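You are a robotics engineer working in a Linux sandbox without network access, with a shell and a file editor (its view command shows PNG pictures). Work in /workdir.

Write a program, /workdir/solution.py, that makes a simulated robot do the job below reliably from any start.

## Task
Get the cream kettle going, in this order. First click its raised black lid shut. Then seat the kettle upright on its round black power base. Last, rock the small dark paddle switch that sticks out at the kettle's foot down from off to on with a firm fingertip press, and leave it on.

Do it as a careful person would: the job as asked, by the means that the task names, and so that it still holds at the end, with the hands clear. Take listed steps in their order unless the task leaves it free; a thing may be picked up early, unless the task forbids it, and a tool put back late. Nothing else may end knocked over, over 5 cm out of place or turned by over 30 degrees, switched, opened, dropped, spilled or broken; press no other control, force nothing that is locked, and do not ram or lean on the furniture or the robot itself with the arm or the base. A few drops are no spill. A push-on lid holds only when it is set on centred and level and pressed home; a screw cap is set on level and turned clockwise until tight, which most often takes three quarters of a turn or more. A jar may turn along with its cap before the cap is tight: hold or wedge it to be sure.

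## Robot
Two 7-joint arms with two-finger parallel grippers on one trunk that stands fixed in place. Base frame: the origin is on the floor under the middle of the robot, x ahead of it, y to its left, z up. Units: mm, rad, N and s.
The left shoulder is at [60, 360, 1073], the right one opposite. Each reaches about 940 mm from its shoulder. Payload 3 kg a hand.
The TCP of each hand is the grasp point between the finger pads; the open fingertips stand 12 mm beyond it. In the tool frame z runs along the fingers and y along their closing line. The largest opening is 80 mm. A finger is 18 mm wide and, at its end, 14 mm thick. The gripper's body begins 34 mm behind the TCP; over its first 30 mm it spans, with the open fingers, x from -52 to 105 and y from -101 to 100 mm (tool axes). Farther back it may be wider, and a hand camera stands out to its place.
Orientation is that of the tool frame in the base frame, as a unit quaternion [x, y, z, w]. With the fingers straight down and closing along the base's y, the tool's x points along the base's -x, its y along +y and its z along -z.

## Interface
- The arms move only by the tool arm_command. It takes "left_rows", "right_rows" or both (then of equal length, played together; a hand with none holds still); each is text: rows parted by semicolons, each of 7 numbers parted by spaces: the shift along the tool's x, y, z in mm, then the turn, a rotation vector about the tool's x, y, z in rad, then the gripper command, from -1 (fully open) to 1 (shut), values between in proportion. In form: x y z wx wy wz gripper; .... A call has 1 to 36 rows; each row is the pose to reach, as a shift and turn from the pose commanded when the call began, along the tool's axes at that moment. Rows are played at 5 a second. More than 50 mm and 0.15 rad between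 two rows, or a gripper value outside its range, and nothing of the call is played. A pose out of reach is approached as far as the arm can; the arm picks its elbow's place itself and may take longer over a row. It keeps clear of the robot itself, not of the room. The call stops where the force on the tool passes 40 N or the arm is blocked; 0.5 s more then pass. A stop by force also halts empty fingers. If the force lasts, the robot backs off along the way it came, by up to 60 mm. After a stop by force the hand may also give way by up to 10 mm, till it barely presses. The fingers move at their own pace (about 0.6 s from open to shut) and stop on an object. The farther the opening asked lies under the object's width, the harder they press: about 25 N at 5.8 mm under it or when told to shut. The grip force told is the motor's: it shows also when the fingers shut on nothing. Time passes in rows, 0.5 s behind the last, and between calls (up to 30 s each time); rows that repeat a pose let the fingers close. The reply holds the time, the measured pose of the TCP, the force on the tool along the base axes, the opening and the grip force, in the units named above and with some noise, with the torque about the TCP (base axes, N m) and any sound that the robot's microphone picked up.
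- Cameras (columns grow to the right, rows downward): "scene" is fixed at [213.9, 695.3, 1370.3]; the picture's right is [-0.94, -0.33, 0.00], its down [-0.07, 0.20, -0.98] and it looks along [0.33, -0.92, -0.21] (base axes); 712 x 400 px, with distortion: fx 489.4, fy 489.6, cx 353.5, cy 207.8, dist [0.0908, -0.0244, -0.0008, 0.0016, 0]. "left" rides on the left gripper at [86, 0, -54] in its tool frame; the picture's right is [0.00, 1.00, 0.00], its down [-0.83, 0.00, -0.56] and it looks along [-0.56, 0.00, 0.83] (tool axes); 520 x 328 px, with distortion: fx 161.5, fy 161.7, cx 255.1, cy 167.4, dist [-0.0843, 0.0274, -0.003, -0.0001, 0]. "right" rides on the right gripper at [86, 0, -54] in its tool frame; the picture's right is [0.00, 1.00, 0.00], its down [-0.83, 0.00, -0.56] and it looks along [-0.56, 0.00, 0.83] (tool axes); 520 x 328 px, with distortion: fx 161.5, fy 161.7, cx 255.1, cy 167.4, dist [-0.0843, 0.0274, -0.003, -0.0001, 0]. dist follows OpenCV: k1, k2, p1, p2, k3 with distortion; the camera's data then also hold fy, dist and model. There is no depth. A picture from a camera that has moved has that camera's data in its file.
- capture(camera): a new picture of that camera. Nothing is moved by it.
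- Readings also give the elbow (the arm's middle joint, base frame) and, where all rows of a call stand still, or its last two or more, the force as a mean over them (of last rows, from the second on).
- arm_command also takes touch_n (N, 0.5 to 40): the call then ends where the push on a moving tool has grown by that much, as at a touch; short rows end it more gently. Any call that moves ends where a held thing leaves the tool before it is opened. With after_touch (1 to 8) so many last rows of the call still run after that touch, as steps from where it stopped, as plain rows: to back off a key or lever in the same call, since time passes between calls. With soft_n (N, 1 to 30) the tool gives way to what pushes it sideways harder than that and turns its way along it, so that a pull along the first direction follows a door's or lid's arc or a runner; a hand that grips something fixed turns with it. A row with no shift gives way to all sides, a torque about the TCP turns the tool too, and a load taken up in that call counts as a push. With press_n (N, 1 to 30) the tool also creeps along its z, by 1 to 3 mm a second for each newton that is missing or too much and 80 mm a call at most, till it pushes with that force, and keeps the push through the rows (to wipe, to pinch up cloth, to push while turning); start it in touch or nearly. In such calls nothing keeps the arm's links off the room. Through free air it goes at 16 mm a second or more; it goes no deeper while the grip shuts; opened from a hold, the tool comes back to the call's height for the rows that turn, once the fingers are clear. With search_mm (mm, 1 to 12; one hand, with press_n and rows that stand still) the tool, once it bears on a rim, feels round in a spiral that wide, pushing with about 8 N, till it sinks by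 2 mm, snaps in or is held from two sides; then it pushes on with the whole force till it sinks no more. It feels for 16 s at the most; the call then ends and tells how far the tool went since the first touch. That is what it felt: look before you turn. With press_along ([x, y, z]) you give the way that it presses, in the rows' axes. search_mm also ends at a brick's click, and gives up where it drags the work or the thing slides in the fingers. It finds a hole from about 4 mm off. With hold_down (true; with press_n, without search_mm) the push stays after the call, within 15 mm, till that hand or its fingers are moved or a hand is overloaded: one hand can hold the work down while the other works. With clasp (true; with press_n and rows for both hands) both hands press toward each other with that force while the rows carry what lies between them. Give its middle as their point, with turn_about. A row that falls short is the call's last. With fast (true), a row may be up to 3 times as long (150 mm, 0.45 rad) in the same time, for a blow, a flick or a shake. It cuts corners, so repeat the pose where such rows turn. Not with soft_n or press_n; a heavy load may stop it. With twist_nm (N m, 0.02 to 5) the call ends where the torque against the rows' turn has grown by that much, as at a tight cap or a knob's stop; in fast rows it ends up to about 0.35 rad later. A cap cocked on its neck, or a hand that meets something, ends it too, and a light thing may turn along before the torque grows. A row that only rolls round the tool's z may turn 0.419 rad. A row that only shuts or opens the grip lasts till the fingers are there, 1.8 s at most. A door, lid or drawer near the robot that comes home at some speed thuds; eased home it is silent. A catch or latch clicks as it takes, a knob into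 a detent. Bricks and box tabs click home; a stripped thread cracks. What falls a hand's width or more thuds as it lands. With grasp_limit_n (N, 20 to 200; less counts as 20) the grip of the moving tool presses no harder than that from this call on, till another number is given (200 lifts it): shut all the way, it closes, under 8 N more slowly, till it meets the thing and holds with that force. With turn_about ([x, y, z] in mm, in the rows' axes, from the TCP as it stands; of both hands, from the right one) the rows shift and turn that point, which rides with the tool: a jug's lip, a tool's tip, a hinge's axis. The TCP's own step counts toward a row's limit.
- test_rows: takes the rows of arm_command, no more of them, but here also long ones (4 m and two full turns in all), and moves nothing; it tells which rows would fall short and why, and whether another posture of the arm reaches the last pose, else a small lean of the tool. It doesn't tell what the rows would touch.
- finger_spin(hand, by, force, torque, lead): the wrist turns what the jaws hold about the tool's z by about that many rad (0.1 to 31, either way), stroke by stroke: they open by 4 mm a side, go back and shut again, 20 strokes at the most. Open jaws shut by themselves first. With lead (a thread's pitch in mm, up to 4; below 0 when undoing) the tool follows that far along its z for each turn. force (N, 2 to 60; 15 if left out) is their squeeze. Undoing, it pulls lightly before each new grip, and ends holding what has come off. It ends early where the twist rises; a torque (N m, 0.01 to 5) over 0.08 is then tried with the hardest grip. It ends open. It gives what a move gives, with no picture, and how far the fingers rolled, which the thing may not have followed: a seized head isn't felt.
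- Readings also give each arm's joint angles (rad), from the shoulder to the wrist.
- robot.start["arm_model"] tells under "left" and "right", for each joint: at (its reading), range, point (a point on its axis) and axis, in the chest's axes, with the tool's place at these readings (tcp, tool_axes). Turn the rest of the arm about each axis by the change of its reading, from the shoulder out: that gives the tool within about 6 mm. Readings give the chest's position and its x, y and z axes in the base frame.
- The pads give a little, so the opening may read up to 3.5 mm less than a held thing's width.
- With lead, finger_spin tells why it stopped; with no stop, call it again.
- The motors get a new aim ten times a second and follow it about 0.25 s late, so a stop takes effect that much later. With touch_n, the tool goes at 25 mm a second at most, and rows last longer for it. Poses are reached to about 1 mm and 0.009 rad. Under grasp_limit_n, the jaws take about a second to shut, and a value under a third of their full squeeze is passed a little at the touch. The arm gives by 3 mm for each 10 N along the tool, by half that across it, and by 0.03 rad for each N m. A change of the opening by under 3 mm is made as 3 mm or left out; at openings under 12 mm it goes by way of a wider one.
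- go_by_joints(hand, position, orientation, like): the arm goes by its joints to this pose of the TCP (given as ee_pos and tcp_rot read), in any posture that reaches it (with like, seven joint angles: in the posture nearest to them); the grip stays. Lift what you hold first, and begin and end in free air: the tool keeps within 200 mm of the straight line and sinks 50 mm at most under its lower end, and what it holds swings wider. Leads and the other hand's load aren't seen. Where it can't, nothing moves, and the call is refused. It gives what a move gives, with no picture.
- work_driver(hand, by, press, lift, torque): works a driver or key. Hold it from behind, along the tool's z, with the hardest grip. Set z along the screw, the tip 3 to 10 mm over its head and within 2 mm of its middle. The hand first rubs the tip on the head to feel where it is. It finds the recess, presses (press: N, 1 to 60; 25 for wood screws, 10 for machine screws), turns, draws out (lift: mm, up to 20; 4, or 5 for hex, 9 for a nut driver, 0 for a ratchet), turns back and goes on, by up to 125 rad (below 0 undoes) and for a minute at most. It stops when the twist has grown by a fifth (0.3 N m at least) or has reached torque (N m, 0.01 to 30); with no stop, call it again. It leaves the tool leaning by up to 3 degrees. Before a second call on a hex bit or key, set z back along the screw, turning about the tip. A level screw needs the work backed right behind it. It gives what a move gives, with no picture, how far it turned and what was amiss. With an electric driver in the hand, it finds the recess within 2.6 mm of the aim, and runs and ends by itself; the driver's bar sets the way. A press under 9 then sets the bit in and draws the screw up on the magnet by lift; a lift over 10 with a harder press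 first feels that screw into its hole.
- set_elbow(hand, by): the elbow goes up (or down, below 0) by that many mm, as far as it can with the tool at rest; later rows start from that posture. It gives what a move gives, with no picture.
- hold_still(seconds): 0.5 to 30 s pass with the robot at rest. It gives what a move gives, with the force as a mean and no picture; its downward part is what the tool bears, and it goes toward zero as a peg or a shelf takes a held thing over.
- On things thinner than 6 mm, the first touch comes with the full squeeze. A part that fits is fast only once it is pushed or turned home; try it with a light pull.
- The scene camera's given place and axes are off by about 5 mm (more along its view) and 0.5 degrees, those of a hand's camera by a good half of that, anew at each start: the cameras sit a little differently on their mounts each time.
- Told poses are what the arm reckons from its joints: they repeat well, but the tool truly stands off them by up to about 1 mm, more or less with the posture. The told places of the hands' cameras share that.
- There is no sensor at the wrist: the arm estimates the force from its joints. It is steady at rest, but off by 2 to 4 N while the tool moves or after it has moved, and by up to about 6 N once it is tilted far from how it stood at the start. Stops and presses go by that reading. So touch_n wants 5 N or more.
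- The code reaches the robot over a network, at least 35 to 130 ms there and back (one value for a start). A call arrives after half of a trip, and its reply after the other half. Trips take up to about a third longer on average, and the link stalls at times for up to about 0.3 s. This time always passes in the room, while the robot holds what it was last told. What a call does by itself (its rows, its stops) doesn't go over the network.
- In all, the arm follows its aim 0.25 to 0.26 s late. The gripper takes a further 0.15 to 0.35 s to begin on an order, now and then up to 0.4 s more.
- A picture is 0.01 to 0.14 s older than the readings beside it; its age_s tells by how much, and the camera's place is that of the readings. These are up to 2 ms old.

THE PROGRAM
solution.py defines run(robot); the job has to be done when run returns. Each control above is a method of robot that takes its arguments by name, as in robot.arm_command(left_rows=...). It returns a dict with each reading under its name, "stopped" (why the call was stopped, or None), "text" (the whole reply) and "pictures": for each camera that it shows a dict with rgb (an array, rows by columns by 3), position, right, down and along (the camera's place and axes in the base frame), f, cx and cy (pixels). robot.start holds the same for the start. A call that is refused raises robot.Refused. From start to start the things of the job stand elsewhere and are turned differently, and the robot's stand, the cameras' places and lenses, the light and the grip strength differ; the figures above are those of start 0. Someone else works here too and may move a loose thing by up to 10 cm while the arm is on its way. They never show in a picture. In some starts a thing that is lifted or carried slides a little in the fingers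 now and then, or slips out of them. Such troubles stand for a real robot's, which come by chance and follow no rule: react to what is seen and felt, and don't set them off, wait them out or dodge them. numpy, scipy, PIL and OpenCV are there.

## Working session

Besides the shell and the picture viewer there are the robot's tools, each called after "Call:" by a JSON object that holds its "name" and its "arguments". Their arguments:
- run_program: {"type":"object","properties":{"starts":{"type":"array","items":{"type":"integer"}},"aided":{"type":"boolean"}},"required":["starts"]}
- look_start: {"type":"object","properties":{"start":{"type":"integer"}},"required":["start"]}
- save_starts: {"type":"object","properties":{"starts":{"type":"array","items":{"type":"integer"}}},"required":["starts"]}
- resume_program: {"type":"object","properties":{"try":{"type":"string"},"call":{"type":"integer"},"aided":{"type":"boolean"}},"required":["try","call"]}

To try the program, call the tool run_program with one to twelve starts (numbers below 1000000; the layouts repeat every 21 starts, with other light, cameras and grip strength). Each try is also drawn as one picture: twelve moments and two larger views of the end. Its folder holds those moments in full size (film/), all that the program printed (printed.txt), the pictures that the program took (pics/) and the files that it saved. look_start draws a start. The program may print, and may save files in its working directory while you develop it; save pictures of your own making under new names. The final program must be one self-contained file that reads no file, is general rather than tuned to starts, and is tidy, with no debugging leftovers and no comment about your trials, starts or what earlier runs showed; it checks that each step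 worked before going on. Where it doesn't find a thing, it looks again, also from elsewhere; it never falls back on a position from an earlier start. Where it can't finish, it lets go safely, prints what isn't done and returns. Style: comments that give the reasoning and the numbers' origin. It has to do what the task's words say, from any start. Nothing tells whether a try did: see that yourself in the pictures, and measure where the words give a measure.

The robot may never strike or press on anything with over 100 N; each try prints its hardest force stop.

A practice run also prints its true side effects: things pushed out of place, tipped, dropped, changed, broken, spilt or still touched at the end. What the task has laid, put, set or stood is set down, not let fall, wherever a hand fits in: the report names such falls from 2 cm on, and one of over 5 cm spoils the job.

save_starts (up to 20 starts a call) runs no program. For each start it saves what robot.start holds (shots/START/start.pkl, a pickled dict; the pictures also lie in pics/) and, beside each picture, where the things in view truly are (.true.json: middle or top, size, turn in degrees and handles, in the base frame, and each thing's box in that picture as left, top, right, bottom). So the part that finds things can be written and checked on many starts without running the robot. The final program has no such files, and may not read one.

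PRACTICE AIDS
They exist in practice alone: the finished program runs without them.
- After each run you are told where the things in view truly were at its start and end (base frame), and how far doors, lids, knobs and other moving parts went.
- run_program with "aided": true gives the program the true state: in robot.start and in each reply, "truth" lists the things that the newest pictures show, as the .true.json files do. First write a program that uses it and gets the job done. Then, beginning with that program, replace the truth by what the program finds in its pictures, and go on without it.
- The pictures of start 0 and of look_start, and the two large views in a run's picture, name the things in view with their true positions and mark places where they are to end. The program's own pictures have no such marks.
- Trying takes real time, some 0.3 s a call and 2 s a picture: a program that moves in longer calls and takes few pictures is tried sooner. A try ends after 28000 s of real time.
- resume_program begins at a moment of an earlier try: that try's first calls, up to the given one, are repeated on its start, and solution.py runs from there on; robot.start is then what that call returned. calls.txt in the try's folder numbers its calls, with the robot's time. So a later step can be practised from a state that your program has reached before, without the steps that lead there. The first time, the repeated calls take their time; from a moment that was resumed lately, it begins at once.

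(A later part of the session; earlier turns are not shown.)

Call:
{"name": "run_program", "arguments": {"starts": [0,1,2,5,7,11], "aided": true}}

```text
start 0: the program ran to its end; ended at 125 s after 74 calls; force stops 0; side effects: none; picture: runs/016_start0/film.png
truly, at the start (base frame, mm): kettle lid middle [527.0, -71.0, 1176.0], turned to 81.8 degrees (shut 0.0, open 82.0); kettle middle [549.0, -70.0, 1018.0], turned -180.0 degrees; kettle base top [833.0, -154.0, 937.0], turned -7.0 degrees; kettle switch middle [525.0, 27.0, 942.0], turned to 0.0 degrees (shut 0.0, open 14.0); fridge door middle [441.0, -669.0, 1262.0], turned to 0.0 degrees (shut 0.0, open 112.0)
truly, at the end (base frame, mm): kettle lid middle [829.0, -156.0, 1135.0], turned to -0.0 degrees (shut 0.0, open 82.0); kettle middle [801.0, -159.0, 1034.0], turned -172.0 degrees; kettle switch middle [765.0, -67.0, 949.0], turned to 14.0 degrees (shut 0.0, open 14.0); kettle base middle [833.0, -154.0, 931.0], turned -167.0 degrees; tea mug middle [596.0, 183.0, 964.0], turned -105.0 degrees; blender jug middle [800.0, 375.0, 1173.0], turned -90.0 degrees; blender lid middle [800.0, 400.0, 1282.0], turned -90.0 degrees; kettle base plug middle [1083.0, -130.0, 1060.0], turned -90.0 degrees; fridge door middle [441.0, -669.0, 1262.0], turned to 0.0 degrees (shut 0.0, open 112.0); kettle base cord middle [965.0, -187.0, 940.0]
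truly, parts that move: kettle lid turns from 0 (shut) to 82 (open) degrees: 81.8 at the start, -0 to 81.8 on the way, -0 at the end; kettle switch turns from 0 (shut) to 14 (open) degrees: 0 at the start, 0 to 14 on the way, 14 at the end; fridge door turns from 0 (shut) to 112 (open) degrees: 0 at the start, 0 to 0 on the way, 0 at the end; candle drawer slides from 0 (shut) to 457 (open) mm: 0 at the start, 0 to 0 on the way, 0 at the end
Trouble: the kettle has been moved.
seated? [-1.  -1.2 -0.1] 0.3498593746619373
The lid is shut, the kettle seated and switched on.

start 1: the program ran to its end; ended at 128 s after 75 calls; force stops 0; side effects: none; picture: runs/016_start1/film.png
truly, at the start (base frame, mm): kettle lid middle [577.0, -21.0, 1176.0], turned to 81.8 degrees (shut 0.0, open 82.0); kettle middle [599.0, -20.0, 1018.0], turned -180.0 degrees; kettle base top [841.0, -9.0, 937.0], turned 134.0 degrees; kettle switch middle [575.0, 77.0, 942.0], turned to 0.0 degrees (shut 0.0, open 14.0)
truly, at the end (base frame, mm): kettle lid middle [837.0, -10.0, 1135.0], turned to -0.0 degrees (shut 0.0, open 82.0); kettle middle [809.0, -13.0, 1034.0], turned -173.0 degrees; kettle switch middle [773.0, 79.0, 948.0], turned to 14.0 degrees (shut 0.0, open 14.0); blender lid middle [850.0, 450.0, 1282.0], turned -90.0 degrees; tea mug middle [646.0, 233.0, 964.0], turned -105.0 degrees; blender jug middle [850.0, 425.0, 1173.0], turned -90.0 degrees; kettle base middle [841.0, -9.0, 931.0], turned -26.0 degrees; blender speed dial middle [757.0, 450.0, 1005.0], turned to 0.0 degrees (shut 0.0, open 120.0); fridge door middle [491.0, -619.0, 1262.0], turned to 0.0 degrees (shut 0.0, open 112.0); blender middle [850.0, 450.0, 995.0],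 turned -90.0 degrees
truly, parts that move: kettle lid turns from 0 (shut) to 82 (open) degrees: 81.8 at the start, -0 to 81.8 on the way, -0 at the end; kettle switch turns from 0 (shut) to 14 (open) degrees: 0 at the start, 0 to 14 on the way, 14 at the end; fridge door turns from 0 (shut) to 112 (open) degrees: 0 at the start, 0 to 0 on the way, 0 at the end; candle drawer slides from 0 (shut) to 457 (open) mm: 0 at the start, 0 to 0 on the way, 0 at the end; blender speed dial turns from 0 (shut) to 120 (open) degrees: 0 at the start, 0 to 0 on the way, 0 at the end
seated? [-1.  -0.2 -0.3] 0.3851514312575872
The lid is shut, the kettle seated and switched on.

start 2: the program ran to its end; ended at 122 s after 68 calls; force stops 0; side effects: none; picture: runs/016_start2/film.png
truly, at the start (base frame, mm): kettle lid middle [577.0, -20.0, 1176.0], turned to 81.8 degrees (shut 0.0, open 82.0); kettle middle [599.0, -20.0, 1018.0], turned -180.0 degrees; kettle base top [937.0, 58.0, 937.0], turned 90.0 degrees; kettle switch middle [574.0, 77.0, 942.0], turned to 0.0 degrees (shut 0.0, open 14.0); fridge door middle [491.0, -619.0, 1262.0], turned to 0.0 degrees (shut 0.0, open 112.0)
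truly, at the end (base frame, mm): kettle lid middle [934.0, 57.0, 1135.0], turned to -0.0 degrees (shut 0.0, open 82.0); kettle middle [906.0, 54.0, 1034.0], turned -172.0 degrees; kettle switch middle [870.0, 145.0, 948.0], turned to 14.0 degrees (shut 0.0, open 14.0); blender lid middle [850.0, 450.0, 1282.0], turned -90.0 degrees; blender jug middle [850.0, 425.0, 1173.0], turned -90.0 degrees; tea mug middle [645.0, 234.0, 964.0], turned -105.0 degrees; blender speed dial middle [757.0, 450.0, 1005.0], turned to 0.0 degrees (shut 0.0, open 120.0); blender middle [850.0, 450.0, 995.0], turned -90.0 degrees; kitchen window right handle middle [1148.0, 227.0, 1425.0], turned to 0.0 degrees (shut 0.0, open 90.0); kettle base middle [937.0, 58.0, 931.0], turned -70.0 degrees; fridge door middle [491.0, -619.0, 1262.0], turned to 0.0 degrees (shut 0.0, open 112.0)
truly, parts that move: kettle lid turns from 0 (shut) to 82 (open) degrees: 81.8 at the start, -0 to 81.8 on the way, -0 at the end; kettle switch turns from 0 (shut) to 14 (open) degrees: 0 at the start, 0 to 14 on the way, 14 at the end; fridge door turns from 0 (shut) to 112 (open) degrees: 0 at the start, 0 to 0 on the way, 0 at the end; candle drawer slides from 0 (shut) to 457 (open) mm: 0 at the start, 0 to 0 on the way, 0 at the end; blender speed dial turns from 0 (shut) to 120 (open) degrees: 0 at the start, 0 to 0 on the way, 0 at the end; kitchen window right handle turns from 0 (shut) to 90 (open) degrees: 0 at the start, 0 to 0 on the way, 0 at the end
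seated? [-0.6 -0.7  0.1] 0.5440829827736108
The lid is shut, the kettle seated and switched on.

start 5: the program ran to its end; ended at 118 s after 68 calls; force stops 0; side effects: none; picture: runs/016_start5/film.png
truly, at the start (base frame, mm): kettle lid middle [577.0, -71.0, 1176.0], turned to 81.8 degrees (shut 0.0, open 82.0); kettle middle [599.0, -70.0, 1018.0], turned -180.0 degrees; kettle base top [917.0, -109.0, 937.0], turned -54.0 degrees; kettle switch middle [575.0, 27.0, 942.0], turned to 0.0 degrees (shut 0.0, open 14.0)
truly, at the end (base frame, mm): kettle lid middle [909.0, -111.0, 1135.0], turned to -0.0 degrees (shut 0.0, open 82.0); kettle middle [881.0, -116.0, 1034.0], turned -170.0 degrees; kettle switch middle [841.0, -26.0, 949.0], turned to 14.0 degrees (shut 0.0, open 14.0); kettle base middle [917.0, -109.0, 931.0], turned 146.0 degrees; tea mug middle [646.0, 183.0, 964.0], turned -105.0 degrees; blender jug middle [850.0, 375.0, 1173.0], turned -90.0 degrees; blender lid middle [850.0, 400.0, 1282.0], turned -90.0 degrees; kettle base cord middle [993.0, -175.0, 944.0]; kettle base plug middle [1133.0, -130.0, 1060.0], turned -90.0 degrees; fridge door middle [491.0, -669.0, 1262.0], turned to 0.0 degrees (shut 0.0, open 112.0); kitchen window right handle middle [1148.0, 177.0, 1425.0], turned to 0.0 degrees (shut 0.0, open 90.0)
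truly, parts that move: kettle lid turns from 0 (shut) to 82 (open) degrees: 81.8 at the start, -0 to 81.8 on the way, -0 at the end; kettle switch turns from 0 (shut) to 14 (open) degrees: 0 at the start, 0 to 14 on the way, 14 at the end; fridge door turns from 0 (shut) to 112 (open) degrees: 0 at the start, 0 to 0 on the way, 0 at the end; candle drawer slides from 0 (shut) to 457 (open) mm: 0 at the start, 0 to 0 on the way, 0 at the end; kitchen window right handle turns from 0 (shut) to 90 (open) degrees: 0 at the start, 0 to 0 on the way, 0 at the end; blender speed dial turns from 0 (shut) to 120 (open) degrees: 0 at the start, 0 to 0 on the way, 0 at the end
seated? [-4.1 -1.5 -0.2] 0.4308639261115896
The lid is shut, the kettle seated and switched on.

start 7: the program ran to its end; ended at 190 s after 112 calls; force stops 0; side effects: none; picture: runs/016_start7/film.png
truly, at the start (base frame, mm): kettle lid middle [577.0, -71.0, 1176.0], turned to 81.8 degrees (shut 0.0, open 82.0); kettle middle [599.0, -70.0, 1018.0], turned -180.0 degrees; kettle base top [884.0, 8.0, 937.0], turned 178.0 degrees; kettle switch middle [575.0, 27.0, 942.0], turned to 0.0 degrees (shut 0.0, open 14.0); fridge door middle [491.0, -669.0, 1262.0], turned to 0.0 degrees (shut 0.0, open 112.0)
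truly, at the end (base frame, mm): kettle lid middle [881.0, 7.0, 1135.0], turned to -0.0 degrees (shut 0.0, open 82.0); kettle middle [853.0, 3.0, 1034.0], turned -171.0 degrees; kettle switch middle [815.0, 94.0, 949.0], turned to 14.0 degrees (shut 0.0, open 14.0); blender lid middle [850.0, 400.0, 1282.0], turned -90.0 degrees; blender jug middle [850.0, 375.0, 1173.0], turned -90.0 degrees; tea mug middle [646.0, 183.0, 964.0], turned -105.0 degrees; blender speed dial middle [757.0, 400.0, 1005.0], turned to 0.0 degrees (shut 0.0, open 120.0); blender middle [850.0, 400.0, 995.0], turned -90.0 degrees; kettle base middle [884.0, 8.0, 931.0], turned 18.0 degrees; kitchen window right handle middle [1148.0, 177.0, 1425.0], turned to 0.0 degrees (shut 0.0, open 90.0); kettle base cord middle [1020.0, -15.0, 953.0]; fridge door middle [491.0, -669.0, 1262.0], turned to 0.0 degrees (shut 0.0, open 112.0)
truly, parts that move: kettle lid turns from 0 (shut) to 82 (open) degrees: 81.8 at the start, -0 to 81.8 on the way, -0 at the end; kettle switch turns from 0 (shut) to 14 (open) degrees: 0 at the start, 0 to 14 on the way, 14 at the end; fridge door turns from 0 (shut) to 112 (open) degrees: 0 at the start, 0 to 0 on the way, 0 at the end; candle drawer slides from 0 (shut) to 457 (open) mm: 0 at the start, 0 to 0 on the way, 0 at the end; blender speed dial turns from 0 (shut) to 120 (open) degrees: 0 at the start, 0 to 0 on the way, 0 at the end; kitchen window right handle turns from 0 (shut) to 90 (open) degrees: 0 at the start, 0 to 0 on the way, 0 at the end
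Trouble: the kettle could not be centred over its base.
seated? [-0.6 -0.1  0.2] 0.42738742362915233
The lid is shut, the kettle seated and switched on.

start 11: the program ran to its end; ended at 191 s after 148 calls; force stops 1, the hardest at 45 N; side effects: none; picture: runs/016_start11/film.png
truly, at the start (base frame, mm): kettle lid middle [577.0, -21.0, 1176.0], turned to 81.8 degrees (shut 0.0, open 82.0); kettle middle [599.0, -20.0, 1018.0], turned -180.0 degrees; kettle base top [891.0, -31.0, 937.0], turned 138.0 degrees; kettle switch middle [575.0, 77.0, 942.0], turned to 0.0 degrees (shut 0.0, open 14.0)
truly, at the end (base frame, mm): kettle lid middle [730.0, -52.0, 1129.0], turned to -0.0 degrees (shut 0.0, open 82.0); kettle middle [725.0, -47.0, 1025.0], turned 175.0 degrees; kettle base top [895.0, -32.0, 937.0], turned 138.0 degrees; kettle switch middle [726.0, 53.0, 950.0], turned to -0.0 degrees (shut 0.0, open 14.0); fridge door middle [491.0, -619.0, 1262.0], turned to 0.0 degrees (shut 0.0, open 112.0)
truly, parts that move: kettle lid turns from 0 (shut) to 82 (open) degrees: 81.8 at the start, -0 to 81.8 on the way, -0 at the end; kettle switch turns from 0 (shut) to 14 (open) degrees: 0 at the start, 0 to 0 on the way, -0 at the end; fridge door turns from 0 (shut) to 112 (open) degrees: 0 at the start, 0 to 0 on the way, 0 at the end; candle drawer slides from 0 (shut) to 457 (open) mm: 0 at the start, 0 to 0 on the way, 0 at the end
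Trouble: the kettle does not hang in the hand.
Looking from elsewhere, as the kettle can't be seen.
Looking from elsewhere, as the kettle can't be seen.
Looking from elsewhere, as the kettle can't be seen.
Looking from elsewhere, as the kettle can't be seen.
Trouble: the kettle and its base were not both found.
Looking from elsewhere, as the kettle can't be seen.
Looking from elsewhere, as the kettle can't be seen.
Looking from elsewhere, as the kettle can't be seen.
Looking from elsewhere, as the kettle can't be seen.
Trouble: the kettle and its base were not both found.
Looking from elsewhere, as the kettle can't be seen.
Looking from elsewhere, as the kettle can't be seen.
Looking from elsewhere, as the kettle can't be seen.
Looking from elsewhere, as the kettle can't be seen.
Trouble: the kettle and its base were not both found.
Looking from elsewhere, as the kettle can't be seen.
Looking from elsewhere, as the kettle can't be seen.
Looking from elsewhere, as the kettle can't be seen.
Looking from elsewhere, as the kettle can't be seen.
Trouble: the kettle and its base were not both found.
Looking from elsewhere, as the kettle can't be seen.
Looking from elsewhere, as the kettle can't be seen.
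Looking from elsewhere, as the kettle can't be seen.
Looking from elsewhere, as the kettle can't be seen.
Trouble: the kettle and its base were not both found.
Looking from elsewhere, as the kettle can't be seen.
Looking from elsewhere, as the kettle can't be seen.
Looking from elsewhere, as the kettle can't be seen.
Looking from elsewhere, as the kettle can't be seen.
Trouble: the kettle and its base were not both found.
Looking from elsewhere, as the kettle can't be seen.
Looking from elsewhere, as the kettle can't be seen.
Looking from elsewhere, as the kettle can't be seen.
Looking from elsewhere, as the kettle can't be seen.
Trouble: the kettle and its base were not both found.
Not done: the kettle is not on its base, the switch is not on.
```

```bash
cd /workdir; grep -B22 -m1 "^Trouble" runs/016_start7/dev.txt | grep -v "move left" | cut -c1-170; grep -B8 -A6 -m1 "^Trouble" runs/016_start11/dev.txt | cut -c1-200; ls runs/016_start11/pics/*.png | sed -n 28,45p | xargs -n1 basename | tr '\n' ' '
```

```text
      est foot [752.8 -30.2 954.8] hd 4.0 tilt [0.2 1.5] base [884.3   7. ] | ERR K [ 0.2 -0.7  0.6] yaw -0.0 (tilt 1) B [ 0.3 -1. ] sw 0.0 lid -0.0
      inject carry 2 B (-25, -25)
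      see ['left', 'scene'] {'kettle': 0.88, 'base': 0.77} [231, 53, 1, 0, 268] []
      est foot [854.7 -15.5 954.8] hd 8.0 tilt [0.4 1.5] base [881.3   5.2] | ERR K [ 0.4 -0.5  0.5] yaw 0.0 (tilt 1) B [-2.7 -2.8] sw 0.0 lid -0.0
      inject carry 3 B (-25, -25)
      see ['left', 'scene'] {'kettle': 0.89, 'base': 0.95} [224, 52, 1, 0, 102] ['base']
      est foot [856.8 -20.3 954.8] hd 8.0 tilt [0.4 1.6] base [884.5   7.4] | ERR K [ 0.6 -0.4  0.6] yaw 0.0 (tilt 1) B [ 0.5 -0.6] sw 0.0 lid -0.0
      inject carry 4 B (-25, -25)
      see ['left', 'scene'] {'kettle': 0.89, 'base': 0.93} [228, 55, 1, 0, 511] []
      est foot [859.2 -18.  954.4] hd 8.0 tilt [0.3 1.7] base [883.4   6.3] | ERR K [ 1.1 -1.   0.2] yaw -0.0 (tilt 1) B [-0.6 -1.7] sw 0.0 lid -0.0
      inject carry 5 B (-25, -25)
      see ['left', 'scene'] {'kettle': 0.89, 'base': 0.96} [227, 53, 1, 0, 81] ['base']
      est foot [858.1 -18.3 955. ] hd 8.0 tilt [0.3 1.7] base [884.6   7.4] | ERR K [ 1.  -0.2  0.8] yaw 0.0 (tilt 1) B [ 0.6 -0.6] sw 0.0 lid -0.0
      inject carry 6 B (-25, -25)
      see ['left', 'scene'] {'kettle': 0.88, 'base': 0.83} [225, 54, 1, 0, 341] []
      est foot [859.9 -17.5 954.2] hd 8.0 tilt [0.3 1.7] base [882.6   5.5] | ERR K [ 0.9 -1.4  0.1] yaw -0.0 (tilt 1) B [-1.4 -2.5] sw 0.0 lid -0.0
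      inject carry 7 B (-25, -25)
Trouble: the kettle could not be centred over its base.
  move left 67.1 [ 658.1  -23.2 1104.3] [ -0.1   0.  180. ] miss 1.4 F [ -1.   -3.1 -14.5] gap 0.0 None []
      see ['left', 'scene'] {'kettle': 0.87, 'base': 0.97} [291, 64, 0, 0, 0] []
      est foot [757.2 -21.  954.1] hd -0.1 tilt [0.5 1.7] base [891.9 -29.4] | ERR K [0.9 1.2 0. ] yaw -0.1 (tilt 2) B [0.9 1.6] sw 0.0 lid -0.0
      inject carry 2 drop -1
  move left 69.4 [ 655.4  -24.9 1109.6] [ -0.1   0.  180. ] miss 5.0 F [-6.7 -3.  -2.6] gap 80.0 None []
  move left 71.2 [ 709.8  -29.5 1133.1] [ -0.1   0.  180. ] miss 83.0 F [-6.4  0.3  2.5] gap 80.0 stopped in row 6 (left hand): the force on the tool passed its limit at 45 N (the readings are from af
  move left 71.9 [ 708.9  -29.5 1133.2] [ -0.1   0.  180. ] miss 1.2 F [-7.6  0.8  1.7] gap 80.0 None ['stops so far: 1, the hardest at 45 N']
  move left 74.5 [ 617.2  -29.2 1051.5] [ -0.1   0.  180. ] miss 8.7 F [ 0.  -3.4 -0.7] gap 80.0 None ['stops so far: 1, the hardest at 45 N']
Trouble: the kettle does not hang in the hand.
  move left 75.9 [ 615.6  -30.6 1210.5] [ -0.1  20.  180. ] miss 1.5 F [ 0.  -2.5 -1.3] gap 80.0 None ['stops so far: 1, the hardest at 45 N']
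      see ['left', 'right', 'scene'] {'kettle': 0.18, 'base': 0.93} [284, 61, 1, 6, 39] ['kettle']
Looking from elsewhere, as the kettle can't be seen.
  move left 80.5 [ 478.8  117.5 1400.9] [  0.  85. 180.] miss 2.9 F [0.8 0.2 0.4] gap 80.0 None ['stops so far: 1, the hardest at 45 N']
      see ['left', 'right', 'scene'] {'kettle': 0.16, 'base': 0.86} [228, 60, 1, 4, 41] ['kettle']
Looking from elsewhere, as the kettle can't be seen.
056_right.png 057_scene.png 059_left.png 060_right.png 061_scene.png 063_left.png 064_right.png 065_scene.png 066_left.png 067_right.png 068_scene.png 070_left.png 071_right.png 072_scene.png 074_left.png 075_right.png 076_scene.png 079_left.png 
```

View /workdir/runs/016_start11/film.png

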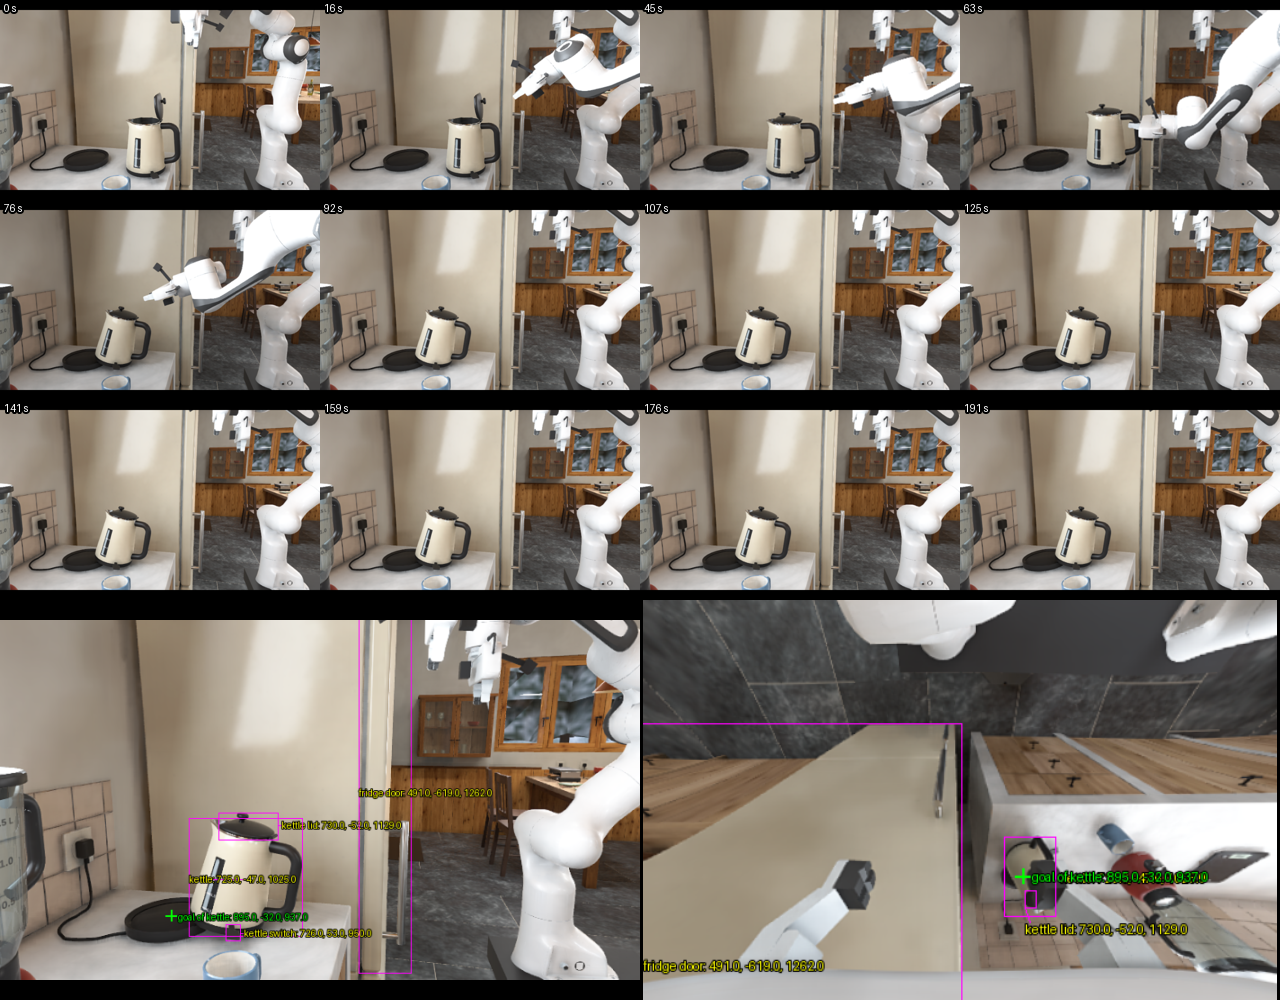

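```bash
cd /workdir && ls && wc -l src/*.py && cat src/a_head.py src/b_arm.py
```

```text
build.py
dev
m.png
m_hand.png
m_scene0.png
m_scene1.png
m_scene2.png
m_zoom.png
pics
runs
shots
solution.py
src
start0
summ.py
   80 src/a_head.py
   84 src/b_arm.py
  511 src/c_see.py
  248 src/d_plan.py
  361 src/e_job.py
 1284 total
"""Shut the kettle's lid, seat the kettle on its power base and switch it on.

Seeing: colour templates find the things roughly.  A Kalman filter then fits
their outlines to the edges in the pictures, and with them the errors of the
cameras' mounts, because the base leaves the kettle's foot only 4 mm of play.

Moving: each step has several possible ways (hand, heading, lean).  They are
played on a model of the arm, and the one with the most room is taken.

Units are mm, rad and N.  A hand's pose is [x, y, z, heading, pitch, roll]: the
fingers point along the heading, by pitch under the horizon, and at roll 0 the
camera is below them.  The kettle's axes are x to the spout, y to the left and
z up, from the middle of its foot.
"""
import copy
import itertools

import cv2
import numpy as np
from scipy.ndimage import map_coordinates
from scipy.spatial.transform import Rotation

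DEG = np.pi / 180
UP = np.array([0.0, 0.0, 1.0])
HANDS = ("left", "right")

# Sizes, measured by fitting outlines to pictures of the things from all sides.
TOP = 920.0                     # the worktop's height
SEAT = 16.0                     # the floor of the base's dish, over the worktop
BASE_HEIGHT = 21.5
PLAY = 4.0                      # of the kettle's foot in the dish, to each side
CORD = 6.0                      # the thickness of the base's cord, which may lie across the dish
HINGE = np.array([-62.0, 0.0, 199.0])
LID_OPEN = 82 * DEG
KNOB_X, KNOB_TOP = 11.4, 226.0
PADDLE_BEARING = 120 * DEG      # from the spout, anticlockwise
PADDLE_PIVOT = np.array([72.6, 0.0, 22.0])
PADDLE_ON = 14 * DEG
LAMP = 107.5                    # on the paddle, from the kettle's axis
# The handle is a tube; these are points (x, z) of its middle line, and its radius there.
HANDLE = np.array([(-61, 176.2, 11.5), (-95, 179.3, 11.8), (-109.8, 174.8, 11.8),
                   (-119.6, 163.1, 11.7), (-122.4, 149, 11.6), (-124.5, 109, 11.1),
                   (-126.8, 69, 10.8), (-121.4, 53.7, 11.1), (-109.5, 44, 11.4),
                   (-95, 40, 11.6), (-74, 33.8, 10)])


class Trouble(Exception):
    """A step did not go as planned; the text says how."""


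def level(heading):
    """The level unit vector with this heading."""
    return np.array([np.cos(heading), np.sin(heading), 0.0])


def turn(rotvec):
    return Rotation.from_rotvec(rotvec).as_matrix()


def tool_axes(pose):
    """The rotation matrix of a hand's pose, or of each of many."""
    angles = np.asarray(pose)[..., 3:] + [0, np.pi / 2, 0]
    return Rotation.from_euler("ZYZ", angles).as_matrix()


def ring(radius, z, x=0.0, count=48):
    angle = np.arange(count) * 2 * np.pi / count
    return np.c_[x + radius * np.cos(angle), radius * np.sin(angle), np.full(count, float(z))]


def lattice(*axes):
    """All combinations of the values, one a row."""
    return np.array(list(itertools.product(*axes)), float)


def ramp(value, zero, one):
    """A soft threshold: 0 at zero, 1 at one, straight between."""
    return np.clip((value - zero) / (one - zero), 0, 1)


# ---------------------------------------------------------------- the arms

# Balls (x, y, z, radius) in the tool's axes that cover the gripper's body (202 mm wide, from
# 34 mm behind the TCP), the block on its back, the camera on its rod, and the wrist's last link.
HAND_BALLS = np.array(
    [(0, y, -54, 21) for y in range(-75, 76, 30)] + [(0, y, -47, 15) for y in (-89, 89)]
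    + [(0, y, -82, 29) for y in range(-74, 75, 37)]
    + [(-35, 0, -54, 21), (86, 0, -54, 24), (55, 0, -75, 14)]
    + [(0, 0, z, 52) for z in (-130, -175, -220)], float)
FINGER_BALLS = np.array([(0, y, z, r) for y in (-8, 8) for z, r in ((0, 11), (-20, 15))], float)


class Arm:
    """One arm: its kinematics, for many postures at once, and what it was last told."""

    def __init__(self, start, hand):
        model = start["arm_model"][hand]
        origin, axes = np.array(start["chest position"]), np.array(start["chest axes"])
        self.hand = hand
        self.zero = np.array(model["at"])
        self.low, self.high = np.array(model["range"]).T
        self.points = np.array(model["point"]) @ axes + origin
        self.axes = np.array(model["axis"]) @ axes
        self.tcp = np.array(model["tcp"]) @ axes + origin
        self.tool = (np.array(model["tool_axes"]) @ axes).T
        # The last joint has room for a half turn only one way, and the arms are mirrored.
        self.side = 1 if hand == "left" else -1
        self.camera_up = self.side * np.pi
        self.grip = -1.0
        self.read(start)
        heading = np.arctan2(-self.rotation[0, 1], self.rotation[1, 1])
        pitch = np.arctan2(-self.rotation[2, 2], self.rotation[:, 2] @ level(heading))
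        self.pose = np.r_[self.position, heading, pitch, 0.0]
        self.told = self.position, self.rotation
        self.way_out = []       # the poses that lead from close quarters back into the open

    def read(self, reply):
        self.position = np.array(reply[self.hand + "_ee_pos"])
        self.rotation = Rotation.from_quat(reply[self.hand + "_tcp_rot"]).as_matrix()
        self.joints = np.array(reply[self.hand + "_joint angles"])
        self.force = np.array(reply[self.hand + "_force"])
        self.gap = reply[self.hand + "_finger_gap"]

    def forward(self, joints):
        """The tool's place and axes, and each joint's place and axis."""
        rotation, shift = np.tile(np.eye(3), (len(joints), 1, 1)), np.zeros((len(joints), 3))
        points, axes = [], []
        for angle, point, axis in zip((joints - self.zero).T, self.points, self.axes):
            points.append(rotation @ point + shift)
            axes.append(rotation @ axis)
            rotation = rotation @ turn(np.outer(angle, axis))
            shift = points[-1] - rotation @ point
        return (rotation @ self.tcp + shift, rotation @ self.tool,
                np.stack(points, 1), np.stack(axes, 1))

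    def follow(self, joints, poses):
        """One least-motion step toward the poses, which is how the arm picks its elbow.

        Also gives how far off they were; 1 rad counts as 300 mm, the hand's length.
        """
        tcp, tool, points, axes = self.forward(joints)
        twist = Rotation.from_matrix(tool_axes(poses) @ tool.transpose(0, 2, 1)).as_rotvec()
        error = np.c_[(poses[:, :3] - tcp) / 300, twist]
        slopes = np.concatenate([np.cross(axes, tcp[:, None] - points) / 300, axes], 2)
        normal = slopes.transpose(0, 2, 1) @ slopes + 1e-3 * np.eye(6)
        step = (slopes @ np.linalg.solve(normal, error[..., None]))[..., 0]
        return np.clip(joints + step, self.low, self.high), 300 * np.linalg.norm(error, axis=1)

    def balls(self, joints):
        """Centres and radii of balls that cover the arm, all but its fingers."""
        tcp, tool, points, axes = self.forward(joints)
        shoulder, upper, elbow, wrist = (points[:, j] for j in (1, 2, 3, 5))
        # The forearm runs along its own joint's axis, bows out and meets the wrist from one side.
        back, bow = self.side * axes[:, 4], -self.side * axes[:, 5]
        links = [(shoulder, 75), ((shoulder + upper) / 2, 70), (upper, 65),
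                 (elbow + 55 * axes[:, 3], 65), (elbow - 55 * axes[:, 3], 65),
                 (wrist + 320 * back, 65), (wrist + 230 * back, 62),
                 (wrist + 160 * back + 45 * bow, 52), (wrist + 80 * back + 85 * bow, 40),
                 (wrist + 72 * bow, 58), (wrist, 56)]
        hand = tcp[:, None] + HAND_BALLS[:, :3] @ tool.transpose(0, 2, 1)
        centres = np.concatenate([np.stack([centre for centre, _ in links], 1), hand], 1)
        return centres, np.r_[[radius for _, radius in links], HAND_BALLS[:, 3]]
```

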